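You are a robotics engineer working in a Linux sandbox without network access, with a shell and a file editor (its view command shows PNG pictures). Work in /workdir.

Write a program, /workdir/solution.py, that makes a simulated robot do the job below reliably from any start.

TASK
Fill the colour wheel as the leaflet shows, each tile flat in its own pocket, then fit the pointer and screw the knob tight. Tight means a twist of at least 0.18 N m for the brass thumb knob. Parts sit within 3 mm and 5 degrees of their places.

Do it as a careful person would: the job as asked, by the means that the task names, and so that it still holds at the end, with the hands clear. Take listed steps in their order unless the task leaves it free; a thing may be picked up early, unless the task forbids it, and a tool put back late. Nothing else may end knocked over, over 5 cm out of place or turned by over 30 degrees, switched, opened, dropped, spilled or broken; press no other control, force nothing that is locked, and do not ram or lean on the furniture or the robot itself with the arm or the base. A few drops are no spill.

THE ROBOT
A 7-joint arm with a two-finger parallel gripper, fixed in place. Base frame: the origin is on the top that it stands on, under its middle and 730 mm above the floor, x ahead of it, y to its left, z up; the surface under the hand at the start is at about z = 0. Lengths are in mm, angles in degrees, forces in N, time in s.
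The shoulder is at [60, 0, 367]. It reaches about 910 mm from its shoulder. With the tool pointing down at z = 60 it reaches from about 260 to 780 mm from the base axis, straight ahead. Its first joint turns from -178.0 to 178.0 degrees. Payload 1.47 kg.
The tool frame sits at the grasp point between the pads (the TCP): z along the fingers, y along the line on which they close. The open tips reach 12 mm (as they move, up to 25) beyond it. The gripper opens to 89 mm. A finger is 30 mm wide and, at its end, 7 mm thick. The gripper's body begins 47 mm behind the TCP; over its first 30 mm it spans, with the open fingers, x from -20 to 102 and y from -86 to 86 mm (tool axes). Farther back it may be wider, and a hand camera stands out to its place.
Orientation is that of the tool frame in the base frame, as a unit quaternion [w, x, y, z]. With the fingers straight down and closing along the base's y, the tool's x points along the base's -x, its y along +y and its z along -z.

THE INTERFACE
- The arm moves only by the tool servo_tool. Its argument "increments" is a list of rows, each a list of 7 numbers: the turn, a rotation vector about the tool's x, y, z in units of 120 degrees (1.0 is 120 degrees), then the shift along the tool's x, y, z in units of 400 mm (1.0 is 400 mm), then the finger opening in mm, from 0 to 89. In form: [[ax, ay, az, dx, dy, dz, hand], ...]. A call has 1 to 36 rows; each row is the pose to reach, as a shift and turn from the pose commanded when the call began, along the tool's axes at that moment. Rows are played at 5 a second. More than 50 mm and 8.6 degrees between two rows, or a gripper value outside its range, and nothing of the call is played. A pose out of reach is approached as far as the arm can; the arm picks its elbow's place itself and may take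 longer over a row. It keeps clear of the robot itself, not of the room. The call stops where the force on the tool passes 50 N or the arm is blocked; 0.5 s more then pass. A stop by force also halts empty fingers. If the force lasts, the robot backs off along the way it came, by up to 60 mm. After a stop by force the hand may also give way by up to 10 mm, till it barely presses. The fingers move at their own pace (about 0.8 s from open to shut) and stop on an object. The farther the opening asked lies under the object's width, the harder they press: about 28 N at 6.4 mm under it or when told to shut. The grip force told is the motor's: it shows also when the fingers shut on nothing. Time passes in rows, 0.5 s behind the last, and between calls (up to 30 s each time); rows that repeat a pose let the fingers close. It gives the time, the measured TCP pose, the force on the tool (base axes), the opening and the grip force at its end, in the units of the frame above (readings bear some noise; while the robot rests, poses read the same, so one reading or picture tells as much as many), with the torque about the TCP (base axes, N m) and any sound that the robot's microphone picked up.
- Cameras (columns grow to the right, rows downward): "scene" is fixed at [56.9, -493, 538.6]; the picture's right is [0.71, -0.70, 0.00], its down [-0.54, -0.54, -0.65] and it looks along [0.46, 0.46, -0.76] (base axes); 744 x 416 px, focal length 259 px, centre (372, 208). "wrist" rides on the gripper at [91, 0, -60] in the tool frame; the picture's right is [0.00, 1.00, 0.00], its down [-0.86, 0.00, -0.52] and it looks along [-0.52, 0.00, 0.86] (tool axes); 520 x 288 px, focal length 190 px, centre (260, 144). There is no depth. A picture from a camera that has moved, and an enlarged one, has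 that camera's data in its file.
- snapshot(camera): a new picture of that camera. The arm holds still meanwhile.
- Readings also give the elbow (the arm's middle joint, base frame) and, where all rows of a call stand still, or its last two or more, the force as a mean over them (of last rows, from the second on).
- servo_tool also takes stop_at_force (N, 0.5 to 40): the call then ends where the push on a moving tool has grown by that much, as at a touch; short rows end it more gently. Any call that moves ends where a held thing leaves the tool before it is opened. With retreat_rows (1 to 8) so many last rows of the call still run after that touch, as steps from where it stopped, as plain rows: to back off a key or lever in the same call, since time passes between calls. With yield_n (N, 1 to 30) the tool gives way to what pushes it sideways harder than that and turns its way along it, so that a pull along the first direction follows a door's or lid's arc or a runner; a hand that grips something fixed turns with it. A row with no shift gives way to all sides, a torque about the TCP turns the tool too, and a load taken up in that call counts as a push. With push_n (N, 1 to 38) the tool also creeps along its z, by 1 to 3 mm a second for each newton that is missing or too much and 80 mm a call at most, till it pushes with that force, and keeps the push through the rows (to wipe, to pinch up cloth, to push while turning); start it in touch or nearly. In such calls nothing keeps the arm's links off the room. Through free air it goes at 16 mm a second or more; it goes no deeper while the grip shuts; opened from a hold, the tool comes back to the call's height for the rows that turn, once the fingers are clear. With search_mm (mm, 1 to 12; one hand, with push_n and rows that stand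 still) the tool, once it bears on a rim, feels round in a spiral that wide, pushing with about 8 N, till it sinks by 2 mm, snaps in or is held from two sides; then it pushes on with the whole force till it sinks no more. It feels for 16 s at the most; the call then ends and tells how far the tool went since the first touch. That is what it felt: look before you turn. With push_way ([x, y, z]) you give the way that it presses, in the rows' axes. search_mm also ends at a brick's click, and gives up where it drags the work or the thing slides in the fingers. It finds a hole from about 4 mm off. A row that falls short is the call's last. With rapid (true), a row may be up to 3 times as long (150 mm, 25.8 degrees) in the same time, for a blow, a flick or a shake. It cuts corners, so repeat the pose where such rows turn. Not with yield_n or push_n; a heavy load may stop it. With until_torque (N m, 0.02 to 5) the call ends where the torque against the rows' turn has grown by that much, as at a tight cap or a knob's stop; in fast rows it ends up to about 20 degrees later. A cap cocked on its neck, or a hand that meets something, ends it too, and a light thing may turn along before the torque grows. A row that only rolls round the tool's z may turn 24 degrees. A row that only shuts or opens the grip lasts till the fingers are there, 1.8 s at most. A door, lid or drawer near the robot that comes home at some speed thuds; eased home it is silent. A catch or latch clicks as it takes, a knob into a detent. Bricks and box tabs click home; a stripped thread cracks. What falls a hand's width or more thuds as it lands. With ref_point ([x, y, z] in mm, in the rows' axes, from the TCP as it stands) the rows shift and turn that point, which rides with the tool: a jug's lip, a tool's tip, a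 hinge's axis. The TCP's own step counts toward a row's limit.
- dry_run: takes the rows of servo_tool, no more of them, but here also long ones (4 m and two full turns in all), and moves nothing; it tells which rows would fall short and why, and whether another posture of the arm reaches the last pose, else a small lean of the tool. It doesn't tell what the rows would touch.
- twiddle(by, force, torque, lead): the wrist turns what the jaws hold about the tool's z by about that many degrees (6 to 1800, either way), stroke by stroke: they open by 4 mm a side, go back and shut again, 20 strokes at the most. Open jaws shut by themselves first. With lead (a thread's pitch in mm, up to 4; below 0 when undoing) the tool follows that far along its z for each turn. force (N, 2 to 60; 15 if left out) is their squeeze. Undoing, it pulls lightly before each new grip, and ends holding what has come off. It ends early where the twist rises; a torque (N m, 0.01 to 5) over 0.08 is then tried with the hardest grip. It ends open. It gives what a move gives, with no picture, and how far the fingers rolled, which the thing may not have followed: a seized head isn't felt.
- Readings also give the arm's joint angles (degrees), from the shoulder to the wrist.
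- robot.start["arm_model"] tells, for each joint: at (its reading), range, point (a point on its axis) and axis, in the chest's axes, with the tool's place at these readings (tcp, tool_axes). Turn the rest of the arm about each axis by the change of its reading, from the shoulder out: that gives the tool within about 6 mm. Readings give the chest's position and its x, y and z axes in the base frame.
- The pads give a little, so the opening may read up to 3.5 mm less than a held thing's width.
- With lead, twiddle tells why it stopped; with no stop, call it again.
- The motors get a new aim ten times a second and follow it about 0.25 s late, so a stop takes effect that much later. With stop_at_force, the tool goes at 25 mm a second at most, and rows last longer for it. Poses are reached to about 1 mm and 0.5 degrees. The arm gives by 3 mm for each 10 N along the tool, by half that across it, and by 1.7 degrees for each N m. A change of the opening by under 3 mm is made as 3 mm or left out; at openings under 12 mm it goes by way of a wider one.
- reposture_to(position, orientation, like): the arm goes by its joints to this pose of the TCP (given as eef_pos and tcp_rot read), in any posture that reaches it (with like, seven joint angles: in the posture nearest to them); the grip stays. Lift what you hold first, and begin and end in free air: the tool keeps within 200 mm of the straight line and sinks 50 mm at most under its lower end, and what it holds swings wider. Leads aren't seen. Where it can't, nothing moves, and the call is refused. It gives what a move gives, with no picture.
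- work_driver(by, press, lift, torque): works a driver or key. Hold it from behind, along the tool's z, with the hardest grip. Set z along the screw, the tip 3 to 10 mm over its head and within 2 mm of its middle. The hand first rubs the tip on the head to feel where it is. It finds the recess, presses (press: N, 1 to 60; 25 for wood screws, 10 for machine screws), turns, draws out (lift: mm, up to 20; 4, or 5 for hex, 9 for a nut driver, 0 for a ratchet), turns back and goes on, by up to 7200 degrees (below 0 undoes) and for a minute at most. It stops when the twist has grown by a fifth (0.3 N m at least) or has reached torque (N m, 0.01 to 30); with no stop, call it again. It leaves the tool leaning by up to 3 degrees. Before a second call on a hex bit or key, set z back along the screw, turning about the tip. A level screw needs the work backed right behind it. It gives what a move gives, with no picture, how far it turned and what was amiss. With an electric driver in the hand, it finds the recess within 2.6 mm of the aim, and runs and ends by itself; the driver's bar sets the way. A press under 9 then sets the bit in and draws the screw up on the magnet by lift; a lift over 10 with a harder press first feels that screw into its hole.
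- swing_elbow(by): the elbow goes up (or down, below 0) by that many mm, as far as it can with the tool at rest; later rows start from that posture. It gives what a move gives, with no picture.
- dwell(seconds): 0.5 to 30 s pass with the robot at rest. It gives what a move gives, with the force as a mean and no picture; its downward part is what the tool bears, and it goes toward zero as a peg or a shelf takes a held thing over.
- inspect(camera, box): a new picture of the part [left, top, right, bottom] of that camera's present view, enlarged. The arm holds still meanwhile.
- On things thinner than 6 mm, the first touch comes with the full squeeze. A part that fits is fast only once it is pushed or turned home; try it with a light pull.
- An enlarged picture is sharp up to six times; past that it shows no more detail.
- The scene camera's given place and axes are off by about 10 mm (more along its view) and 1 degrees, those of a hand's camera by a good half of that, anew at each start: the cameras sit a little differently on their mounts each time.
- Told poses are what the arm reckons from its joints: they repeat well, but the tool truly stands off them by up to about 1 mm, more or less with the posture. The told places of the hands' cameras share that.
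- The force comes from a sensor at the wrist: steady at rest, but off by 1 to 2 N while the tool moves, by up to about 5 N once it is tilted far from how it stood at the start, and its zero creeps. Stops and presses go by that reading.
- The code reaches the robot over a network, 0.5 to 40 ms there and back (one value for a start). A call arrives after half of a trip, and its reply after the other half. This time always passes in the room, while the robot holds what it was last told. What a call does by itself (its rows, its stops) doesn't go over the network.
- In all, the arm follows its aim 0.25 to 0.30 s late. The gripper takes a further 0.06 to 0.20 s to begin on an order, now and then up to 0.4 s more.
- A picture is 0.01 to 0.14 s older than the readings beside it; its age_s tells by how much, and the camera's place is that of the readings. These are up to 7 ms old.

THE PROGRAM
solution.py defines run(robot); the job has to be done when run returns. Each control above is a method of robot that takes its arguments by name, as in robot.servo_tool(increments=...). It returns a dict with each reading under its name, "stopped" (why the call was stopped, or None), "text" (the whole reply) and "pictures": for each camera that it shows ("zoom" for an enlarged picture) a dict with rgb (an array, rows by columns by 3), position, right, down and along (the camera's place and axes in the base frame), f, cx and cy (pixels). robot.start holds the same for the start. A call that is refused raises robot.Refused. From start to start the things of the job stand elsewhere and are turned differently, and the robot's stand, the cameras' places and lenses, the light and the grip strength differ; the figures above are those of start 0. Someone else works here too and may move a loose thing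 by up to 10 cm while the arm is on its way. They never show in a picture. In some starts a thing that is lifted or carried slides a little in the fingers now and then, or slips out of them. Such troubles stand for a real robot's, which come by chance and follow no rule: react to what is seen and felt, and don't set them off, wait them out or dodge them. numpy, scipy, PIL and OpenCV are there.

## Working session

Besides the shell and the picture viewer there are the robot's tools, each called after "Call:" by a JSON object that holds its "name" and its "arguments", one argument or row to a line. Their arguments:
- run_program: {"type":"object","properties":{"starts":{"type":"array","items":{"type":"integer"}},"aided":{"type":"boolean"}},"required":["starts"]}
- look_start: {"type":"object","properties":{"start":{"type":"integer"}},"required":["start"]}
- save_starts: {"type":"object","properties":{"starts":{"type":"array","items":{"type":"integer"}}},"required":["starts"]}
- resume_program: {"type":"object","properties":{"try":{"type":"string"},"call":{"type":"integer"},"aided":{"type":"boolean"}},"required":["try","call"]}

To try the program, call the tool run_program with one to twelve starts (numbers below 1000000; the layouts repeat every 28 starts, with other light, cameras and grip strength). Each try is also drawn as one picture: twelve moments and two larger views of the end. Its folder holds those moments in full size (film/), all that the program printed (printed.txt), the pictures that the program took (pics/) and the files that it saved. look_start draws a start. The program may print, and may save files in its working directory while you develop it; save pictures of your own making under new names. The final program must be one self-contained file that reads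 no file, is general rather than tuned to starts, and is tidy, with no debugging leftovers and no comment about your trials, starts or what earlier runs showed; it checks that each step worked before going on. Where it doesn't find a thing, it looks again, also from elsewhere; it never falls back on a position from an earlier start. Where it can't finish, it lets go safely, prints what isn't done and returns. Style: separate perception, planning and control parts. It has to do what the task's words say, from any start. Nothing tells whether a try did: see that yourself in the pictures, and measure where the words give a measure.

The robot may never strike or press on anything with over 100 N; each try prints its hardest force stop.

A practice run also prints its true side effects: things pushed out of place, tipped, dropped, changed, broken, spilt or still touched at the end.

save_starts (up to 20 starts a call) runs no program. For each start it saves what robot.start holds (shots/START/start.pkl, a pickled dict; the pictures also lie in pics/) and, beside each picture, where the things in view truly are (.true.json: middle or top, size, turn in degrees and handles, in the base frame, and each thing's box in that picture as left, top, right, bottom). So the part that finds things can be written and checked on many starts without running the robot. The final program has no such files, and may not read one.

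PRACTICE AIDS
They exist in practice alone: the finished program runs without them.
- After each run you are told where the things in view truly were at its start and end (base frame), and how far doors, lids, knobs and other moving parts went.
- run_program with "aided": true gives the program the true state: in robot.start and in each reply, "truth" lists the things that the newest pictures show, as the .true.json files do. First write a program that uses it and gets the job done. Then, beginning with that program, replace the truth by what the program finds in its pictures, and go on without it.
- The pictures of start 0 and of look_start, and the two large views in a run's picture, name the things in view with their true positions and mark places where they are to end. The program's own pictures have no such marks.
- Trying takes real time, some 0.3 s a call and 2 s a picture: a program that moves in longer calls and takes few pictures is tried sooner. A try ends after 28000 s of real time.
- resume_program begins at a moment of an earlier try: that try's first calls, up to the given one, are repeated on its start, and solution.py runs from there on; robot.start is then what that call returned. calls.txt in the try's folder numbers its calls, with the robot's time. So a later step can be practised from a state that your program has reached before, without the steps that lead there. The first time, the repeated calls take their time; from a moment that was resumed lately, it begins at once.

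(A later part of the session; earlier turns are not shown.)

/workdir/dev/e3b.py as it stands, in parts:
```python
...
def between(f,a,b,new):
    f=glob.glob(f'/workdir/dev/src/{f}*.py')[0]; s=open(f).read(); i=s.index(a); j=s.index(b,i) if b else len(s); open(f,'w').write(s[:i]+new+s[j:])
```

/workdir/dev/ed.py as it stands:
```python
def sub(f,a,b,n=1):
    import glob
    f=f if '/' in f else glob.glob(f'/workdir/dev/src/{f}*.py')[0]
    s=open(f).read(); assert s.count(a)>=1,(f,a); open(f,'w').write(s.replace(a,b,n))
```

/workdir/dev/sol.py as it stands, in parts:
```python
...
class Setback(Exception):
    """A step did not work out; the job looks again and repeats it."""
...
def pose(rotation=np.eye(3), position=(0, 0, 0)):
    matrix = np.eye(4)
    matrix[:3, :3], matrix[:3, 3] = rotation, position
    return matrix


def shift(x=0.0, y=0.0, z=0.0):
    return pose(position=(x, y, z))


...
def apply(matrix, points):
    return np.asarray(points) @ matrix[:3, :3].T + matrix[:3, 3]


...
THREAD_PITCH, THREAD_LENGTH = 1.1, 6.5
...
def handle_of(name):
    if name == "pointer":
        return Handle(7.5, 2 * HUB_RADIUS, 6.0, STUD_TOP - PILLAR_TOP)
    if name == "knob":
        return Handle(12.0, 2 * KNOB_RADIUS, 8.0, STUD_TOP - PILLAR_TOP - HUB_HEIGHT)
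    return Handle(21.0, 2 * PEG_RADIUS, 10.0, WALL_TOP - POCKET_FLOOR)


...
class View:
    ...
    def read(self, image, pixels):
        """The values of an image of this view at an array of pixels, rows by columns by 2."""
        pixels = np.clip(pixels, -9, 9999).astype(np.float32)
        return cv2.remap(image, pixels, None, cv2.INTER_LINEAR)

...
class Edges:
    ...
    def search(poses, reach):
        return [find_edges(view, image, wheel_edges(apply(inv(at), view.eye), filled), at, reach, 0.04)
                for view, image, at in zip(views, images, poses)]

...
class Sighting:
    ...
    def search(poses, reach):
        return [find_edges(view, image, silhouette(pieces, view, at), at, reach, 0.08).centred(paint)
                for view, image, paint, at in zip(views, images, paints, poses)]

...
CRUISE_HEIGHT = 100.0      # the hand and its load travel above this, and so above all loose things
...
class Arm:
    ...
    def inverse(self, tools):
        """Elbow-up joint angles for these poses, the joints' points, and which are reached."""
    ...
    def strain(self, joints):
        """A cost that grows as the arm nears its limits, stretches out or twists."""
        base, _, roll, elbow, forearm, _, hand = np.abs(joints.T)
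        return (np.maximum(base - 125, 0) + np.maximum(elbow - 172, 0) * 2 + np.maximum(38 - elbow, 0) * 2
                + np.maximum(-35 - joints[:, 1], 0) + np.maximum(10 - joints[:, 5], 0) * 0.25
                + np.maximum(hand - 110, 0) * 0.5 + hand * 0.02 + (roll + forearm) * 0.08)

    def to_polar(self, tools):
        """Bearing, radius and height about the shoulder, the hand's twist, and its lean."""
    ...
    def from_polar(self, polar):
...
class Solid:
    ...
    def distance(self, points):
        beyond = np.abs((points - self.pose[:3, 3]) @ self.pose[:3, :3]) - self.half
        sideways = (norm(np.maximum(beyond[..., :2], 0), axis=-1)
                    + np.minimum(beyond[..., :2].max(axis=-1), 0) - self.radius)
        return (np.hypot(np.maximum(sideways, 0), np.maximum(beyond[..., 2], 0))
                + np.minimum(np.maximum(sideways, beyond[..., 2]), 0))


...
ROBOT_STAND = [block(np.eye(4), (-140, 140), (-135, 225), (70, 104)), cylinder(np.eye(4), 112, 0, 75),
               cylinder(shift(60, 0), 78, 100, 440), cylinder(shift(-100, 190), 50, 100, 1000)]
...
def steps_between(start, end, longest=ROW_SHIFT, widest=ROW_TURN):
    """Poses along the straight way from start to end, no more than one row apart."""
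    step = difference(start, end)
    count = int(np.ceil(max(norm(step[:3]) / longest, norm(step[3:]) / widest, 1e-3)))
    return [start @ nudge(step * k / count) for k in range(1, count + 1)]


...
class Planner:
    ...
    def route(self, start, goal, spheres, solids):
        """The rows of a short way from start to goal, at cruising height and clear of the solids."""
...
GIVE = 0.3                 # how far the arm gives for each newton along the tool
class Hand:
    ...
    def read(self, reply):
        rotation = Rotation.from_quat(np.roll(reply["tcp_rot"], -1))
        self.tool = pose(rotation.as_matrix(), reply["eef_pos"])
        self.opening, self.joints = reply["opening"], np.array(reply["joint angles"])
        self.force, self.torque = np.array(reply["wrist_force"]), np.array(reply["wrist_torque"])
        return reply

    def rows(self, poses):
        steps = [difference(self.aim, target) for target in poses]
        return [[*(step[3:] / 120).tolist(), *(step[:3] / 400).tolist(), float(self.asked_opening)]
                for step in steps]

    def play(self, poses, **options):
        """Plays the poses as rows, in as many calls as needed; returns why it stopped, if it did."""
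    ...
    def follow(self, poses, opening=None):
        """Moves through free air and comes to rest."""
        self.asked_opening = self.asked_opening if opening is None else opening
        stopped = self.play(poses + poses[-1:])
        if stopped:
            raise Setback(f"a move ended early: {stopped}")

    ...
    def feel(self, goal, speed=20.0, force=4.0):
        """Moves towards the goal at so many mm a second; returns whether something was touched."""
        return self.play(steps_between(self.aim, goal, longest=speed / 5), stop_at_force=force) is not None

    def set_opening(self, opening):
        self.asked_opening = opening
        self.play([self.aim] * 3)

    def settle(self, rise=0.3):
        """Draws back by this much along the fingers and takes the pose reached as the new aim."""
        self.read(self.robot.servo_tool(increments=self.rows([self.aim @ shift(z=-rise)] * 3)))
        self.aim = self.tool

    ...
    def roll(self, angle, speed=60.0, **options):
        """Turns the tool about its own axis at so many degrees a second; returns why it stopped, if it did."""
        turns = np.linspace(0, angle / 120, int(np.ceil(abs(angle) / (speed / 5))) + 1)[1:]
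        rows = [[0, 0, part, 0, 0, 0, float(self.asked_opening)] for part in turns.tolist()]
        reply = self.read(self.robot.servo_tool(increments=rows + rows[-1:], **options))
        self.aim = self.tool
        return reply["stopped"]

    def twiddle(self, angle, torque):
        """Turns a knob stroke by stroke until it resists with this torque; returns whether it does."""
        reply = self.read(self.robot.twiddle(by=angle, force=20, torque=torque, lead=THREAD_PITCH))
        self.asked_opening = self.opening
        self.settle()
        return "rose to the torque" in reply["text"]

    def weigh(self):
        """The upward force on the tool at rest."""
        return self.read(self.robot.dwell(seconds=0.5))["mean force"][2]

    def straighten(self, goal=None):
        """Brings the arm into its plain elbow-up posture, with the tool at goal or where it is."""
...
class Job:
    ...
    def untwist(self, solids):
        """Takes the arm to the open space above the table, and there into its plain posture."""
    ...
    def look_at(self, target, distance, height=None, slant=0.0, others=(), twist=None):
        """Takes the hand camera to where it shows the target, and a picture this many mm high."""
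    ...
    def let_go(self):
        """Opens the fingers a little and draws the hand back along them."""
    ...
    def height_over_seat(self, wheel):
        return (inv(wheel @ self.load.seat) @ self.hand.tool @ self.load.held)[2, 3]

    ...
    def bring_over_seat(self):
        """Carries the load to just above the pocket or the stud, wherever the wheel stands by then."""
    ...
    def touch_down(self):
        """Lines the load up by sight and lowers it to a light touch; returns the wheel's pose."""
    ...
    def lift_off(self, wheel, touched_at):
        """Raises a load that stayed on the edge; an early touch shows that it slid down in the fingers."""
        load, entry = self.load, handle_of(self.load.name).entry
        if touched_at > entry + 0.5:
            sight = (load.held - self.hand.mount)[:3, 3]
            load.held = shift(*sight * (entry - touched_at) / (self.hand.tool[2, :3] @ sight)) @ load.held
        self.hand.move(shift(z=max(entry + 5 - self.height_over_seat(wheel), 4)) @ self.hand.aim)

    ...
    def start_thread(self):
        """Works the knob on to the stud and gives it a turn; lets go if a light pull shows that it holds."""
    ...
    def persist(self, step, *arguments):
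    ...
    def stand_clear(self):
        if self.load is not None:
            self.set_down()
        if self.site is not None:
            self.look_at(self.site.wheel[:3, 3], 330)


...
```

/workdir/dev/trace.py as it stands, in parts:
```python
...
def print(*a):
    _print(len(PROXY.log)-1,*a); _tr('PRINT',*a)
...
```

```bash
cd /workdir/dev; cat src/30_perception.py; cat trace.py; cat logshim.py; cat x_post.py; cat ../runs/023_start1/printed.txt | tail -60
```

```text
# ======================================================================================
# Perception: pictures and edges
# ======================================================================================

def camera_pose(picture):
    axes = np.array([picture["right"], picture["down"], picture["along"]], float).T
    return pose(Rotation.from_matrix(axes).as_matrix(), picture["position"])


def fill_hull(mask, pixels, value):
    corners = np.round(np.clip(pixels, -4000, 4000) * 16).astype(np.int32)
    cv2.fillConvexPoly(mask, cv2.convexHull(corners), value, shift=4)


class View:
    """A picture, the pose of its camera and the mask of what the fingers leave free."""

    def __init__(self, picture, camera, tool=None, opening=None):
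        self.rgb = picture["rgb"].astype(np.float32)
        self.camera, self.tool = camera, tool
        self.focal = picture["f"]
        self.centre = np.array([picture["cx"], picture["cy"]]) - 0.5
        self.free = np.zeros(self.rgb.shape[:2], np.uint8)
        self.free[2:-2, 2:-2] = 1
        if tool is not None:
            for corners in finger_boxes(opening):
                fill_hull(self.free, self.project(apply(tool, corners)), 0)

    @property
    def eye(self):
        return self.camera[:3, 3]

    def project(self, points):
        local = (points - self.eye) @ self.camera[:3, :3]
        return self.centre + self.focal * local[..., :2] / np.maximum(local[..., 2:], 1.0)

    def pixel_size(self, points):
        """The width of a pixel in mm at the distance of each point."""
        return np.maximum((points - self.eye) @ self.camera[:3, 2], 1.0) / self.focal

    def disc(self, diameter, least=3):
        """A round kernel about this many mm wide on the table in the middle of the picture."""
        middle = self.back_project(np.array(self.free.shape[::-1]) / 2, MAT_TOP)
        size = int(np.clip(diameter / self.pixel_size(middle), least, 61)) | 1
        return cv2.getStructuringElement(cv2.MORPH_ELLIPSE, (size, size))

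    def back_project(self, pixels, height):
        """Where the rays through these pixels meet a level plane."""
        slopes = (np.asarray(pixels) - self.centre) / self.focal
        rays = np.concatenate([slopes, np.ones_like(slopes[..., :1])], -1) @ self.camera[:3, :3].T
        return self.eye + rays * (height - self.eye[2]) / np.minimum(rays[..., 2:], -1e-3)

    def read(self, image, pixels):
        """The values of an image of this view at an array of pixels, rows by columns by 2."""
        pixels = np.clip(pixels, -9, 9999).astype(np.float32)
        return cv2.remap(image, pixels, None, cv2.INTER_LINEAR)

    def shows(self, pixels):
        return self.read(self.free, pixels) > 0

    def cover(self, pieces, placed):
        """The mask of the pixels that convex pieces cover at this pose."""
        mask = np.zeros_like(self.free)
        for corners in pieces:
            fill_hull(mask, self.project(apply(placed, corners)), 1)
        return mask

    def without(self, pieces, placed):
        """This view with whatever lies behind the pieces left out."""
        rest = copy.copy(self)
        rest.free = self.free & ~cv2.dilate(self.cover(pieces, placed), self.disc(4))
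        return rest


def level_grid(centre, half_width, step, height):
    """A square grid of points at one height; rows follow x and columns follow y."""
    offsets = np.arange(-half_width, half_width + step / 2, step)
    xs, ys = np.meshgrid(centre[0] + offsets, centre[1] + offsets, indexing="ij")
    return np.dstack([xs, ys, np.full_like(xs, height)])


def opponents(rgb):
    """Two colour values, red-green and yellow-blue, that are zero on all greys."""
    return rgb @ np.array([[0.707, -0.707, 0.0], [0.408, 0.408, -0.816]], np.float32).T


def chroma(rgb):
    """The opponent values in a scale that shade hardly changes."""
    return opponents(rgb) / (rgb.max(axis=-1, keepdims=True) + 8)


def brightness(view):
    """The logarithm of the weakest colour channel: high on white things only."""
    return np.log(view.rgb.min(axis=2) + 30)


@dataclass
class Edges:
    """Model points, each with the place in a view where its edge was seen."""
    view: View
    points: np.ndarray
    pixels: np.ndarray
    normals: np.ndarray
    sought: int

    def errors(self, placed):
        """By how many mm the model, placed at this pose, misses the edges."""
        points = apply(placed, self.points)
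        misses = np.sum((self.view.project(points) - self.pixels) * self.normals, axis=1)
        return misses * self.view.pixel_size(points)

    def centred(self, image):
        """These edges, each moved to the middle of its step in an image that blurs evenly."""
        if not len(self.pixels):
            return self
        offsets = np.arange(-3.0, 3.1, 0.5)
        lines = self.pixels[:, None] + self.normals[:, None] * offsets[:, None]
        profiles = self.view.read(cv2.GaussianBlur(image, (0, 0), 0.5), lines)
        profiles -= profiles[:, :1]
        step = profiles[:, -1:]
        inside = np.sum(profiles * step, axis=2) / (np.sum(step ** 2, axis=2) + 1e-3)
        moves = offsets[-1] + 0.25 - 0.5 * np.clip(inside, 0, 1).sum(axis=1)
        return replace(self, pixels=self.pixels + self.normals * np.clip(moves, -2, 2)[:, None])

    def agreement(self, placed, tolerance):
        """The share of the edges sought that lie where the model has them."""
        limits = np.maximum(tolerance, 0.9 * self.view.pixel_size(apply(placed, self.points)))
        return np.sum(np.abs(self.errors(placed)) < limits) / max(self.sought, 20)


def find_edges(view, image, samples, placed, reach, least_step):
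    """Looks within reach across each model edge for a step up of the image towards its left."""
    points, directions = samples
    world = apply(placed, points)
    pixels = view.project(world)
    along = unit(view.project(apply(placed, points + 0.1 * directions)) - pixels)
    normals = np.c_[along[:, 1], -along[:, 0]]
    reaches = np.clip(reach / view.pixel_size(world), 1.5, 40)
    offsets = np.arange(-np.ceil(reaches.max()) - 1.5, np.ceil(reaches.max()) + 1.6, 0.5)
    lines = pixels[:, None] + normals[:, None] * offsets[:, None]
    profiles = sum(view.read(image, lines + side * along[:, None]) for side in (-1.2, 0, 1.2)) / 3
    free = view.shows(lines)
    steps = np.where(free[:, 4:] & free[:, :-4], profiles[:, 4:] - profiles[:, :-4], np.inf)
    before, step, after = steps[:, :-2], steps[:, 1:-1], steps[:, 2:]
    nearness = 1 - 0.6 * (offsets[3:-3] / reaches[:, None]) ** 2
    peaks = np.isfinite(step) & (step >= before) & (step > after) & (step > least_step)
    scores = np.where(peaks & (nearness > 0.39), step, 0) * nearness
    visible = free[:, len(offsets) // 2]
    rows = np.flatnonzero((scores.max(axis=1) > 0) & visible)
    best = rows, scores[rows].argmax(axis=1)
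    fine = 0.25 * (before[best] - after[best]) / (before[best] - 2 * step[best] + after[best])
    seen = pixels[rows] + normals[rows] * (offsets[3:-3][best[1]] + fine)[:, None]
    return Edges(view, points[rows], seen, normals[rows], int(visible.sum()))


def fit_edges(search, place, spread, reaches):
    """Fits parameters so that a model meets its edges, searching ever closer round it.

    place(values) gives the model's pose for each view; search(poses, reach) gives the Edges
    of each view. Returns the values and, for each view, the share of edges that agree.
    """
    values = np.zeros(len(spread))
    for reach in reaches:
        found = search(place(values), reach)

        def residuals(trial):
            return np.concatenate([edges.errors(at) for edges, at in zip(found, place(trial))])

        values = solve(residuals, values, spread, tolerance=reach / 5)
    return values, [edges.agreement(at, reaches[-1] / 2) for edges, at in zip(found, place(values))]


def level_nudge(values):
    return shift(values[0], values[1]) @ turn(z=values[2])


_T=[]
def _tr(*a):
    t=[r.get('time_s') for n,k,r in PROXY.log if 'time_s' in r][-1]
    _T.append(f'{len(PROXY.log)-1} t{t:.0f} '+' '.join(np.array2string(x,precision=2,suppress_small=True) if isinstance(x,np.ndarray) else f'{x:.2f}' if isinstance(x,float) else str(x) for x in a))
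    open('trace.txt','a').write(_T[-1]+'\n')
_print=print
def print(*a):
    _print(len(PROXY.log)-1,*a); _tr('PRINT',*a)
def _wrap(name,show,cls=None):
    f=getattr(cls,name) if cls else globals()[name]
    def g(*a,**k):
        r=f(*a,**k)
        try: show(r,*a,**k)
        except Exception as e: _tr('trace error',name,repr(e))
        return r
    if cls: setattr(cls,name,g)
    else: globals()[name]=g
def _note(kind,**k): NOTES.append(dict(kind=kind,call=len(PROXY.log)-1,**k))
_wrap('calibrate_mount',lambda r,*a:(_tr('mount',difference(np.eye(4),r[0]),np.array(r[2])),_note('mount',mount_error=r[0],wheel=r[1])))
_wrap('measure_part',lambda r,n,b,p:(_tr('measure',n,len(b),r[0][:3,3],'yaw',float(bearing(r[0][:,0])),'tilt',float(tilt_of(r[0])),float(r[1])),_note('measure',name=n,pose=r[0],share=r[1])))
_wrap('refine_lying',lambda r,n,v,p,g,*a:a and (_tr(' pre',difference(g,r[0]),float(r[1])),_note('pre',name=n,pose=r[0],guess=g,share=r[1])))
_wrap('refine_held',lambda r,n,v,p,g,looseness=1:(_tr(' held',looseness,difference(g,r[0]),float(r[1])),_note('held',name=n,pose=v.tool@r[0],held=r[0],guess=g,share=r[1])))
_wrap('refine_seated',lambda r,n,v,p,g:(_tr(' seated',n,difference(g,r[0]),float(r[1])),_note('seated',name=n,pose=r[0],guess=g,share=r[1])))
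_wrap('refine_wheel',lambda r,v,g,f,re,*a:re[0]!=14 and (_tr(' wheel',difference(g,r[0]),float(r[1])),_note('wheel',pose=r[0],guess=g,share=r[1],fitted=list(f))))
_wrap('choose_grip',lambda r,s,n,p,*a:_tr(' grip',n,'pitch',float(180-tilt_of(r[0])),s.arm.to_polar((p@r[0])[None])[0].round(),'STAGE' if r[1] is None else s.arm.to_polar((r[1]@r[0])[None])[0].round()),Planner)
_wrap('let_go',lambda r,s:_tr(' let go'),Job)
_wrap('touch_down',lambda r,s:_tr(' touch',s.load.name,difference(r@s.load.seat,s.hand.tool@s.load.held),s.hand.opening),Job)
_wrap('survey',lambda r,s:(_tr('survey',{n:round(float(x.doubt),1) for n,x in s.site.loose().items()}),_note('site',mat=s.site.mat,leaflet=s.site.leaflet,gains=s.site.palette.gains)),Job)
def _ck(job,name):
    import pickle,io
    class P(pickle.Pickler):
        def persistent_id(s,o):
            if o is PROXY: return 'robot'
            if isinstance(o,np.ndarray) and o.ndim==3 and o.size>100000 and o.dtype==np.float32: return 'rgb'
            if isinstance(o,type) and o.__name__ in globals() and globals()[o.__name__] is o and o.__module__==Job.__module__: return 'cls '+o.__name__
        def reducer_override(s,o):
            if not isinstance(o,type) and type(o).__module__==Job.__module__ and hasattr(o,'__dict__') and not callable(o): return (object.__new__,(type(o),),o.__dict__)
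            return NotImplemented
    import gzip
    with gzip.open(f'ck_{len(PROXY.log)-1}_{name.replace(" ","_")}.pkl','wb',1) as f: P(f).dump(job)
def _unck(path,robot):
    import pickle,gzip
    class U(pickle.Unpickler):
        def persistent_load(s,p): return robot if p=='robot' else None if p=='rgb' else globals()[p[4:]]
    return U(gzip.open(path,'rb')).load()
def _pre(name,cls,label):
    f=getattr(cls,name)
    def g(s,*a,**k):
        try: _ck(s,label(s,*a))
        except Exception as e: _tr('ck error',repr(e))
        return f(s,*a,**k)
    setattr(cls,name,g)
_pre('fit',Job,lambda s,n:n)
_pre('start_thread',Job,lambda s:'thread')
_pre('tighten',Job,lambda s:'tighten')
_wrap('search',lambda r,s,*a:_tr(' search',float(r)),Hand)
_wrap('weigh',lambda r,s,*a:_tr(' weigh',float(r),s.tool[:3,3]),Hand)
_wrap('twiddle',lambda r,s,*a:_tr(' twiddle',r,s.tool[:3,3],float(180-tilt_of(s.tool)),PROXY.log[-2][2]['stopped'],[l for l in PROXY.log[-2][2]['text'].split('\n') if ':' not in l or 'roll' in l or 'sound' in l]),Hand)
_wrap('untwist',lambda r,s,*a:_tr(' untwist',s.hand.joints),Job)
_wrap('review',lambda r,s,*a:_tr('review unfitted',s.site.unfitted()),Job)
_wrap('fit',lambda r,s,n:_tr('FITTED',n),Job)
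import pickle as _pk, time as _tm, traceback as _tb
class _Abort(BaseException): pass
LIMIT_S,LIMIT_CALLS=globals().get('LIMIT_S',2600),1300
class _Proxy:
    def __init__(s, r):
        s.r=r; s.Refused=r.Refused; s.start=r.start; s.log=[]; s.keep('start',{},r.start); s.t0=_tm.time(); s.s0=r.start['time_s']
    def keep(s,name,kw,rep):
        rep=dict(rep)
        if 'pictures' in rep and rep['pictures']:
            rep['pictures']={k:{**p,'rgb':cv2.imencode('.png',p['rgb'])[1]} for k,p in rep['pictures'].items()}
        s.log.append((name,kw,rep))
    def __getattr__(s,name):
        def call(**kw):
            if _tm.time()-s.t0>LIMIT_S*2 or len(s.log)>LIMIT_CALLS: raise _Abort()
            try: rep=getattr(s.r,name)(**kw)
            except s.r.Refused as e:
                s.log.append((name,kw,{'refused':str(e)})); print('REFUSED',name,str(e)[:200]); raise
            s.keep(name,kw,rep)
            if rep.get('time_s',0)-s.s0>LIMIT_S: raise _Abort()
            return rep
        return call
_run=run
NOTES=[]
def run(robot):
    global PROXY
    PROXY=p=_Proxy(robot); t=_tm.time()
    try: _run(p)
    except _Abort: print('ABORT by watchdog')
    except Exception: print(_tb.format_exc())
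    finally:
        _pk.dump(p.log,open('log.pkl','wb')); _pk.dump(NOTES,open('notes.pkl','wb'))
        print('calls',len(p.log),'real',round(_tm.time()-t),'cpu',round(_tm.process_time()))
LIMIT_S=400
def run(robot):
    job=Job(robot);hand=job.hand;arm=job.arm
    job.take_bearings()
    P=lambda *p: arm.from_polar(np.array([p],float))[0]
    def show(tag): print(tag,hand.joints.round().tolist(),hand.tool[:3,3].round(1).tolist(),'plain',arm.inverse(hand.tool[None])[0][0].round().tolist(),PROXY.log[-1][2].get('time_s'),PROXY.log[-1][2].get('stopped'))
    def swing(by=100):
        try: hand.read(robot.swing_elbow(by=by));show(' swing')
        except robot.Refused: pass
    def rep(j,dz=0):
        T=shift(z=dz)@arm.forward(np.array([j],float))[0][0]
        try: hand.read(robot.reposture_to(position=T[:3,3].tolist(),like=j,orientation=np.roll(Rotation.from_matrix(T[:3,:3]).as_quat(),1).tolist()))
        except robot.Refused: pass
        hand.aim=hand.tool;show('set')
    job.travel(P(11,330,200,0,0,0))
    for z in (70,106,146,176):
        o=[]
        for r in (190,205,220,235,250):
            t=robot.dry_run(increments=hand.rows([P(11,r,z,0,0,0)]))['text'];o.append(t[:14])
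            if 'short' in t and r==190: print(t[:250])
        print(z,o)
    job.travel(P(-53,425,125,0,0,0));show('at')
    hand.roll(-150,speed=100);show('roll');swing()
    hand.roll(300);show('roll');swing();swing()
    hand.roll(-150,speed=100);hand.settle();job.travel(P(11,260,146,0,0,0));show('near')
    hand.roll(-130,speed=100);show('roll');swing()
    hand.roll(260);show('roll');swing();swing()
    hand.roll(-130,speed=100);hand.settle();job.travel(P(-30,400,220,0,0,0));show('mid')
    rep([28.5, 27.0, -31.5, 140.4, 110.9, -20.7, -161.7],70);swing();hand.straighten();show(' straight')
    rep([-69.4, 39.8, 68.9, 137.4, 93.7, -63.1, -170],40);swing();hand.straighten();show(' straight')
    hand.straighten(P(-30,400,260,0,0,0));show('mid')
    rep([25.3, 30.8, -76.0, 135.3, 47.2, 35.7, 135.3],100)
    rep([68.8, 22.7, -126.9, 134.8, 20.5, 61.2, 73.2]);swing();hand.straighten();show(' straight')
9 70 ['every row is i', 'every row is i', 'every row is i', 'every row is i', 'every row is i']
14 106 ['every row is i', 'every row is i', 'every row is i', 'every row is i', 'every row is i']
19 146 ['every row is i', 'every row is i', 'every row is i', 'every row is i', 'every row is i']
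24 176 ['every row is i', 'every row is i', 'every row is i', 'every row is i', 'every row is i']
26 at [-52.0, 14.0, -1.0, 138.0, -0.0, 28.0, 0.0] [315.7, -339.1, 124.7] plain [-53.0, 14.0, -0.0, 138.0, -0.0, 28.0, 0.0] 13.9 None
27 roll [-74.0, 15.0, 20.0, 138.0, -10.0, 28.0, -143.0] [315.0, -339.3, 125.0] plain [-53.0, 14.0, 0.0, 139.0, 0.0, 28.0, -151.0] 16.3 None
28  swing [-74.0, 15.0, 20.0, 138.0, -10.0, 28.0, -142.0] [315.1, -339.1, 125.0] plain [-53.0, 14.0, 0.0, 139.0, 0.0, 28.0, -150.0] 17.2 None
29 roll [-26.0, 15.0, -25.0, 138.0, 14.0, 28.0, 140.0] [315.5, -339.2, 125.3] plain [-53.0, 14.0, 0.0, 139.0, 0.0, 27.0, 150.0] 22.9 None
30  swing [-26.0, 15.0, -25.0, 138.0, 14.0, 28.0, 140.0] [315.5, -339.1, 125.3] plain [-53.0, 14.0, 0.0, 139.0, 0.0, 27.0, 150.0] 23.8 None
31  swing [-26.0, 15.0, -25.0, 138.0, 14.0, 28.0, 140.0] [315.5, -339.1, 125.3] plain [-53.0, 14.0, 0.0, 139.0, 0.0, 27.0, 150.0] 24.7 None
35 near [10.0, -18.0, 1.0, 171.0, 1.0, 27.0, -1.0] [315.4, 49.6, 146.1] plain [11.0, -18.0, -0.0, 171.0, 0.0, 27.0, -0.0] 33.0 None
36 roll [31.0, -20.0, -25.0, 170.0, -17.0, 28.0, -118.0] [315.7, 49.5, 146.4] plain [11.0, -18.0, -0.0, 171.0, 0.0, 27.0, -130.0] 35.2 None
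37  swing [31.0, -20.0, -25.0, 170.0, -17.0, 28.0, -118.0] [315.6, 49.5, 146.4] plain [11.0, -18.0, -0.0, 171.0, 0.0, 27.0, -130.0] 36.1 None
38 roll [-11.0, -20.0, 28.0, 171.0, 20.0, 28.0, 117.0] [315.2, 49.5, 145.6] plain [11.0, -18.0, -0.0, 171.0, 0.0, 27.0, 130.0] 41.2 None
39  swing [-11.0, -20.0, 28.0, 171.0, 20.0, 28.0, 117.0] [315.3, 49.6, 145.6] plain [11.0, -18.0, -0.0, 171.0, 0.0, 27.0, 130.0] 42.1 None
40  swing [-11.0, -20.0, 28.0, 171.0, 20.0, 28.0, 117.0] [315.3, 49.6, 145.7] plain [11.0, -18.0, -0.0, 171.0, 0.0, 27.0, 130.0] 43.0 None
43 mid [-15.0, -4.0, -15.0, 141.0, -2.0, 43.0, 1.0] [405.7, -199.2, 220.7] plain [-30.0, -4.0, 0.0, 141.0, 0.0, 43.0, -0.0] 49.2 None
44 set [-26.0, 13.0, 24.0, 138.0, 112.0, -41.0, -175.0] [395.9, -208.6, 208.3] plain [-25.0, -9.0, -0.0, 154.0, -67.0, 28.0, -15.0] 54.1 None
45  swing [-26.0, 13.0, 24.0, 138.0, 112.0, -41.0, -175.0] [396.0, -208.7, 208.5] plain [-25.0, -9.0, -0.0, 154.0, -67.0, 28.0, -15.0] 55.0 None
46  straight [-29.0, -9.0, 4.0, 155.0, -67.0, 28.0, -15.0] [395.4, -209.0, 208.4] plain [-25.0, -9.0, -0.0, 155.0, -67.0, 28.0, -15.0] 59.4 None
47 set [-79.0, 48.0, 83.0, 136.0, 94.0, -76.0, -175.0] [398.2, -207.5, 211.1] plain [-26.0, -9.0, 0.0, 153.0, -53.0, 28.0, -31.0] 64.5 None
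48  swing [-78.0, 48.0, 83.0, 136.0, 94.0, -76.0, -175.0] [398.2, -207.6, 211.1] plain [-26.0, -9.0, 0.0, 153.0, -53.0, 28.0, -31.0] 65.4 None
49  straight [-29.0, -9.0, 3.0, 153.0, -53.0, 28.0, -31.0] [398.5, -207.3, 211.3] plain [-26.0, -9.0, 0.0, 153.0, -53.0, 28.0, -30.0] 70.3 None
50 mid [-28.0, -8.0, -2.0, 138.0, -1.0, 50.0, 1.0] [406.5, -199.3, 259.9] plain [-30.0, -8.0, -0.0, 138.0, -0.0, 51.0, 1.0] 72.1 None
51 set [45.0, 28.0, -102.0, 131.0, 33.0, 49.0, 144.0] [338.7, -368.4, 283.1] plain [-51.0, -5.0, -0.0, 133.0, -5.0, 42.0, 172.0] 75.7 None
52 set [71.0, 22.0, -129.0, 135.0, 19.0, 61.0, 74.0] [290.1, -314.9, 299.0] plain [-54.0, -13.0, -0.0, 135.0, -0.0, 58.0, 90.0] 77.8 None
53  swing [80.0, 18.0, -137.0, 135.0, 14.0, 60.0, 78.0] [290.0, -314.9, 299.2] plain [-54.0, -13.0, -0.0, 136.0, -0.0, 58.0, 90.0] 78.8 None
54  straight [-52.0, -13.0, -1.0, 136.0, -1.0, 58.0, 90.0] [289.8, -315.1, 298.8] plain [-54.0, -13.0, -0.0, 136.0, -0.0, 58.0, 90.0] 82.4 None
54 calls 55 real 68 cpu 3
```

```bash
cd /workdir/dev; cat ed.py e3b.py build.py t45.py t43.py t44.py t42.py; grep -n "slip\|left the\|setback\|let go" ../runs/022_start40/trace.txt | head -40; sed -n 1,5p ../runs/022_start40/calls.txt
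```

```text
def sub(f,a,b,n=1):
    import glob
    f=f if '/' in f else glob.glob(f'/workdir/dev/src/{f}*.py')[0]
    s=open(f).read(); assert s.count(a)>=1,(f,a); open(f,'w').write(s.replace(a,b,n))
import glob
def between(f,a,b,new):
    f=glob.glob(f'/workdir/dev/src/{f}*.py')[0]; s=open(f).read(); i=s.index(a); j=s.index(b,i) if b else len(s); open(f,'w').write(s[:i]+new+s[j:])
import glob,sys
# build.py [extra files...]  -> solution.py ; dev/sol.py always holds the plain program
src=''.join(open(f).read() for f in sorted(glob.glob('/workdir/dev/src/*.py'))).rstrip()+'\n'
open('/workdir/dev/sol.py','w').write(src)
if len(sys.argv)>1:
    extra=[] if sys.argv[1]=='final' else sys.argv[1:]
    open('/workdir/solution.py','w').write(src+''.join('\n\n'+open('/workdir/dev/'+f).read() for f in extra))
print(src.count('\n'),'lines')
import sys,pickle,glob,re,numpy as np
sys.path.insert(0,'.');from sol import *
np.set_printoptions(precision=1,suppress=True)
rows=[]
for d in sorted(glob.glob(f'/workdir/runs/{sys.argv[1]}_start*')):
    N=[n for n in pickle.load(open(d+'/notes.pkl','rb')) if n['kind']=='wheel' and n['share']>0.7]
    T=[l.split() for l in open(d+'/trace.txt')]
    out=[]
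    for i,l in enumerate(T):
        if l[2]=='touch':
            c=int(l[0]);s=' '.join(l);v=np.array(s[s.index('[')+1:s.index(']')].split(),float)
            sank=[float(m[3]) for m in T[i+1:i+3] if m[2]=='search'];dt=[int(m[1][1:])-int(l[1][1:]) for m in T[i+1:i+3] if m[2]=='search']
            a=[n for n in N if n['call']<=c][-1]['pose'];b=[n for n in N if n['call']>c]
            if b: 
                m=norm(b[0]['pose'][:2,3]-a[:2,3]);rows.append((l[3],v[2],sank[0] if sank else np.nan,dt[0] if dt else 0,m))
                out.append(f"{v[2]:.1f}"+(f"/{sank[0]:.1f}/{dt[0]}s" if sank else '')+(f"[{m:.0f}]" if m>1.8 else ''))
    print(d[-7:],' '.join(out))
import sys,pickle,numpy as np,re
log=pickle.load(open(sys.argv[1]+'/log.pkl','rb'))
for rng in sys.argv[2:]:
  a,b=map(int,rng.split('-'))
  for i,(n,k,r) in enumerate(log):
    if a<=i<=b and n not in('inspect','snapshot') and 'text' in r:
        extra=[l for l in r['text'].split('\n') if not re.match('(time_s|eef_pos|tcp_rot|wrist_|opening|grasp_f|joint|elbow|chest|mean force)',l)]
        print(i,n[:7],len(k.get('increments',[])),{x:y for x,y in k.items() if x not in('increments','position','orientation','like')} or '',r['time_s'],r['eef_pos'],'J7',r['joint angles'][6],'F',r.get('mean force',r['wrist_force']),r['opening'],' '.join(extra)[:230])
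from logs import *
ims=[]
for a in sys.argv[2:]:
    run,calls=a.split(':');L,N=load(run)
    for c in calls.split(','):
        i=int(c)
        while not L[i][2].get('pictures'): i-=1
        im=list(L[i][2]['pictures'].values())[0]['rgb'][...,::-1].copy(); im=(255*(im/255.)**0.8).astype('u1'); cv2.putText(im,f'{run[-2:]}:{i}',(5,20),0,0.7,(0,255,0),2); ims.append(im)
mont(ims,int(sys.argv[1]))
from logs import *
import gzip
def unck(path):
    import sol
    class U(pickle.Unpickler):
        def persistent_load(s,p): return None if p in('robot','rgb') else getattr(sol,p[4:])
    return U(gzip.open(path,'rb')).load()
def knob_yaw(v,seat,Ns=(16,)):
    # radial profile of the near lower edge and the far upper edge, back-projected to their heights
    rgb=cv2.GaussianBlur(v.rgb,(0,0),0.7); yel=(rgb[...,0]+rgb[...,1])/2-rgb[...,2]
    toward=bearing(v.eye-seat[:3,3]); out=[]
    ang=toward+np.arange(-42,42.1,0.75); rr=np.arange(11.5,16,0.05)
    P=seat[:3,3]+np.stack([np.cos(np.radians(ang))[:,None]*rr,np.sin(np.radians(ang))[:,None]*rr,np.full((len(ang),len(rr)),STEM_HEIGHT+1.5)],-1)
    pr=v.read(yel,v.project(P)); g=-np.gradient(cv2.GaussianBlur(pr,(0,0),1.5),axis=1); r=rr[g.argmax(1)]
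    res=[]
    for n in Ns:
        a=np.radians(ang);A=np.c_[np.ones_like(a),np.cos(a),np.sin(a),np.cos(2*a),np.sin(2*a),np.cos(n*a),np.sin(n*a)]
        c=np.linalg.lstsq(A,r,rcond=None)[0];res.append((n,round(float(np.hypot(*c[-2:])),3),round(float(np.degrees(np.arctan2(c[-1],c[-2]))/n),1),round(float((r-A@c).std()),3)))
    return res
if __name__=='__main__':
    job=unck('/workdir/runs/019_start6/ck_130_tighten.pkl')
    L,N=load(sys.argv[1]);V=views_of(L,job.hand.mount_error,job.hand.told_mount)
    for i,(n,k,r) in enumerate(L):
        if n=='inspect' and k['box'][2]-k['box'][0]<160:
            w=[x for x in N if x['kind']=='wheel' and x['call']<=i][-1]['pose']
            v=V[i];print(i,'tool',round(bearing(v.tool[:,0]),1),'wheel',round(bearing(w[:,0]),1),knob_yaw(v,laid_flat(w,MAT_TOP)@seat_of('knob'),(14,16,18)))
12:47 t96  let go
27:73 t151  let go
41:97 t207  let go
55:122 t255  let go
69:148 t297  let go
81:168 t330  let go
95:192 t381  let go
107:213 t418  let go
123:239 t476  let go
135:259 t510  let go
148:280 t548  let go
155:290 t568 PRINT setback: a move ended early: stopped in row 7: the held thing left the tool; the commanded pose is now the measured one
156:294 t572  let go
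160:304 t592 PRINT setback: the fingers shut to 0.0 mm on the blue violet
161:308 t597  let go
167:323 t625 PRINT setback: the fingers shut to 0.0 mm on the blue violet
168:327 t630  let go
174:342 t659 PRINT setback: the fingers shut to 0.0 mm on the blue violet
175:346 t664  let go
181:360 t689 PRINT setback: the fingers shut to 0.0 mm on the blue violet
182:364 t694  let go
188:378 t726 PRINT setback: the fingers shut to 0.0 mm on the blue violet
189:382 t730  let go
193:392 t748 PRINT setback: the fingers shut to 0.0 mm on the blue violet
194:396 t754  let go
200:410 t782 PRINT setback: the fingers shut to 0.0 mm on the blue violet
201:410 t782 PRINT giving up: too many setbacks
202:417 t797  let go
1 0.1 s snapshot
2 1.2 s servo_tool
3 3.5 s reposture_to
4 6.8 s servo_tool
5 6.8 s snapshot
```

```bash
cd /workdir; for d in runs/022_*; do echo == $d; grep -n "PRINT" $d/trace.txt | cut -c1-170 | head -8; done
```

```text
== runs/022_start28
316:570 t1059 PRINT setback: a move ended early: fell short
319:584 t1084 PRINT setback: the wheel is not in sight
322:594 t1101 PRINT setback: the wheel is not in sight
328:612 t1129 PRINT setback: the wheel is not in sight
334:630 t1156 PRINT setback: the wheel is not in sight
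345:661 t1202 PRINT setback: the wheel does not stay in place
346:661 t1202 PRINT setback: no clear way to [266.  11. 132.]
347:661 t1202 PRINT setback: no clear way to [266.  11. 132.]
== runs/022_start29
34:91 t177 PRINT setback: the yellow is no longer where it was
339:672 t1232 PRINT setback: no grip on the knob serves to fit it
358:765 t1421 PRINT setback: no grip on the knob serves to fit it
377:857 t1613 PRINT setback: no grip on the knob serves to fit it
394:939 t1780 PRINT setback: a move ended early: fell short
396:941 t1782 PRINT setback: a move ended early: fell short
398:943 t1784 PRINT setback: a move ended early: fell short
400:945 t1786 PRINT setback: a move ended early: fell short
== runs/022_start31
321:598 t1153 PRINT setback: the knob does not take the thread
335:638 t1235 PRINT setback: the knob does not take the thread
336:641 t1243 PRINT setback: a move ended early: fell short
337:644 t1248 PRINT setback: a move ended early: fell short
338:647 t1252 PRINT setback: a move ended early: fell short
339:650 t1257 PRINT setback: a move ended early: fell short
340:653 t1261 PRINT setback: a move ended early: fell short
341:656 t1266 PRINT setback: a move ended early: fell short
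== runs/022_start34
72:147 t300 PRINT setback: the orange is no longer where it was
307:560 t1040 PRINT setback: a move ended early: stopped in row 4: the held thing left the tool; the commanded pose is now the measured one
316:588 t1087 PRINT setback: it is unclear how the knob sits in the fingers
325:617 t1140 PRINT setback: it is unclear how the knob sits in the fingers
337:653 t1210 PRINT setback: a move ended early: fell short
344:670 t1241 PRINT setback: a move ended early: stopped in row 6: the held thing left the tool; the commanded pose is now the measured one
346:706 t1296 PRINT setback: the knob is not in sight
347:738 t1350 PRINT setback: the knob is not in sight
== runs/022_start36
115:229 t449 PRINT setback: the yellow orange is no longer where it was
303:538 t976 PRINT setback: it is unclear how the knob sits in the fingers
313:570 t1038 PRINT setback: it is unclear how the knob sits in the fingers
323:602 t1099 PRINT setback: it is unclear how the knob sits in the fingers
335:639 t1168 PRINT setback: the knob does not take the thread
336:643 t1177 PRINT setback: a move ended early: fell short
337:646 t1181 PRINT setback: a move ended early: fell short
338:649 t1186 PRINT setback: a move ended early: fell short
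== runs/022_start40
155:290 t568 PRINT setback: a move ended early: stopped in row 7: the held thing left the tool; the commanded pose is now the measured one
160:304 t592 PRINT setback: the fingers shut to 0.0 mm on the blue violet
167:323 t625 PRINT setback: the fingers shut to 0.0 mm on the blue violet
174:342 t659 PRINT setback: the fingers shut to 0.0 mm on the blue violet
181:360 t689 PRINT setback: the fingers shut to 0.0 mm on the blue violet
188:378 t726 PRINT setback: the fingers shut to 0.0 mm on the blue violet
193:392 t748 PRINT setback: the fingers shut to 0.0 mm on the blue violet
200:410 t782 PRINT setback: the fingers shut to 0.0 mm on the blue violet
== runs/022_start48
19:68 t145 PRINT setback: a move ended early: stopped in row 20: the held thing left the tool; the commanded pose is now the measured one
150:331 t626 PRINT setback: a move ended early: stopped in row 6: the held thing left the tool; the commanded pose is now the measured one
298:549 t1018 PRINT setback: the pointer is no longer where it was
323:605 t1119 PRINT setback: the knob does not take the thread
324:607 t1123 PRINT REFUSED reposture_to it found no way there; nothing moved
326:608 t1126 PRINT setback: a move ended early: stopped in row 13: the force on the tool passed its limit at 50 N (the readings are from after the stop); the commanded p
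327:612 t1132 PRINT REFUSED reposture_to it found no way there; nothing moved
329:613 t1134 PRINT setback: a move ended early: fell short
== runs/022_start52
34:74 t159 PRINT setback: the yellow is no longer where it was
156:300 t595 PRINT setback: a move ended early: stopped in row 11: the held thing left the tool; the commanded pose is now the measured one
161:314 t615 PRINT setback: the fingers shut to 0.0 mm on the blue violet
166:328 t639 PRINT setback: the fingers shut to 0.0 mm on the blue violet
173:347 t673 PRINT setback: the fingers shut to 0.0 mm on the blue violet
178:362 t698 PRINT setback: the fingers shut to 0.0 mm on the blue violet
183:378 t727 PRINT setback: the fingers shut to 0.0 mm on the blue violet
188:393 t750 PRINT setback: the fingers shut to 0.0 mm on the blue violet
```

```bash
cd /workdir/dev; cp -r src /tmp/src_022; cat > e50.py <<'EOF'
from ed import sub
from e3b import between
# plain push
between('50','    def search(self','    def roll(','''    def press(self, force=8.0, **options):
        """Pushes a load home, and then takes the push off; returns how far it sank."""
        height = self.tool[2, 3]
        self.read(self.robot.servo_tool(increments=self.rows([self.aim] * 4), push_n=force, **options))
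        self.settle(GIVE * force)
        return height - self.tool[2, 3]

''')
sub('50','''        """How far the upper arm or the forearm is rolled away from the plain posture."""
        plain = self.arm.inverse(self.tool[None])[0][0]
        return max(abs(self.joints - plain)[[2, 4]] * (1, 0.6))''','''        """How far the upper arm and the wrist are turned away from the plain posture."""
        plain = self.arm.inverse(self.tool[None])[0][0]
        return max(abs(self.joints - plain) * (0, 0, 1, 0, 0.6, 0.6, 0.5))''')
sub('40','np.maximum(10 - joints[:, 5], 0) * 0.25','np.maximum(8 - joints[:, 5], 0) * 0.8')
sub('40','''        rooms = np.stack([(solid.distance(centres) - radii).min(axis=1) for solid in solids], 1)
''','''        rooms = np.stack([solid.distance(centres) - radii for solid in solids], 1)
        rooms[:, [solid in ROBOT_STAND for solid in solids], len(spheres):] = np.inf
        rooms = rooms.min(axis=2)
''')
sub('40','''        """For each tool pose: the room between each solid and the spheres or the arm, and the strain."""''',
'''        """For each tool pose: the room between each solid and the spheres or the arm, and the strain.

        The arm keeps its links clear of the robot by itself.
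        """''')
sub('40','''@dataclass
class Solid:''','''@dataclass(eq=False)
class Solid:''')
between('60','    def untwist(','    def look_at(','''    def untwist(self):
        """Takes the tool, unturned, to the open space above the table, and there the arm into its plain posture."""
        hand = self.hand
        polar = self.arm.to_polar(hand.aim[None])
        polar[0, 1:] = 390, 300, np.clip(-hand.joints[6], -90, 90), 0, 0
        goal = self.arm.from_polar(polar)[0]
        hand.play(steps_between(hand.aim, shift(z=max(CRUISE_HEIGHT + 70 - hand.aim[2, 3], 0)) @ hand.aim))
        if hand.tool[2, 3] > CRUISE_HEIGHT + 30:
            hand.play(steps_between(hand.aim, pose(hand.aim[:3, :3], goal[:3, 3])))
            hand.straighten(goal)

    def travel(self, goal, opening=None, without=None):
        """Follows a clear route, and undoes any twist that the arm takes on where there is room for that."""
        hand, spheres = self.hand, self.spheres(opening)
        solids = self.site.solids(without or (self.load and self.load.name))
        if hand.twist > 45 or abs(hand.joints[6]) > 165:
            self.untwist()
        hand.follow(self.planner.route(hand.aim, goal, spheres, solids), opening)
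        if 25 < hand.twist < 60 and (apply(goal, spheres[:, :3])[:, 2] - spheres[:, 3]).min() > 75:
            hand.straighten(goal)

''')
between('60','    def insert(','    def start_thread(','''    def work_in(self, wheel, inside, radius):
        """Pushes the load down to this height over its seat, feeling round if need be; returns how far it sank."""
        sank = 0.0
        for options in ({}, {"search_mm": radius}):
            if self.height_over_seat(wheel) > inside and sank < 3:
                sank += self.hand.press(**options)
        return sank

    def insert(self):
        """Works a tile into its pocket, or the pointer down the stud, and lets go.

        A tile that will not go in is let go on the wall, where it either drops in or is taken anew.
        """
        name = self.load.name
        inside = max(2.0, handle_of(name).entry - 8)
        self.bring_over_seat()
        for tries_left in (2, 1, 0):
            wheel = self.touch_down()
            touched_at = self.height_over_seat(wheel)
            sank = self.work_in(wheel, inside, 3.0)
            height = self.height_over_seat(wheel)
            if height <= inside or (height < 6 and sank > 3) or (height < 9 and not tries_left):
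                return self.let_go()
            self.lift_off(wheel, touched_at)
        self.load.seat = None
        raise Setback(f"the {name} does not go in")

''')
sub('60','''        if touched_at > THREAD_LENGTH + 1.5:
            hand.search(5.0)
''','''        self.work_in(wheel, THREAD_LENGTH + 1.5, 4.0)
''')
sub('60','''        elif load.name != "knob" or len(self.tried_grips) < 4:''','''        elif load.name != "knob" or (share < 0.25 and len(self.tried_grips) < 4):''')
EOF
PYTHONPATH=. python e50.py
sed -i "s/^_wrap('search'.*/_wrap('press',lambda r,s,*a,**k:_tr(' search' if k else ' press',float(r)),Hand)/" trace.py
cat > x_knob.py <<'EOF'
LIMIT_S=600
def run(robot):
    job=Job(robot);hand=job.hand
    job.persist(job.survey)
    job.persist(job.fit,'pointer')
    def thread():
        load=job.load
        job.bring_over_seat()
        unloaded=hand.weigh()
        wheel=job.touch_down()
        job.work_in(wheel,THREAD_LENGTH+1.5,4.0)
        print('h',job.height_over_seat(wheel),'J7',hand.joints[6])
        for k in range(4):
            r=hand.read(robot.twiddle(by=90,force=20,torque=0.2,lead=THREAD_PITCH)); hand.asked_opening=hand.opening; hand.settle(0)
            print('tw',[l for l in r['text'].split('\n') if ':' not in l or 'roll' in l or 'sound' in l],r['time_s'],hand.joints[6],job.height_over_seat(wheel).round(1))
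            hand.set_opening(0.0)
            at=hand.aim
            f=hand.feel(shift(z=4)@at,speed=3.0,force=4.0)
            w=hand.weigh()-unloaded
            print('pull',k,f,round(w,1),round(hand.tool[2,3]-at[2,3],1),hand.opening)
            if f: break
            hand.feel(shift(z=-1)@at,speed=3.0,force=3.0)
        job.let_go()
    job.start_thread=thread
    job.persist(job.fit,'knob')
    job.persist(job.tighten)
    print('tight',job.tight)
    job.persist(job.review)
    print(job.site.fitted)
    job.stand_clear()
EOF
python build.py trace.py x_knob.py logshim.py
```

```text
1959 lines
```

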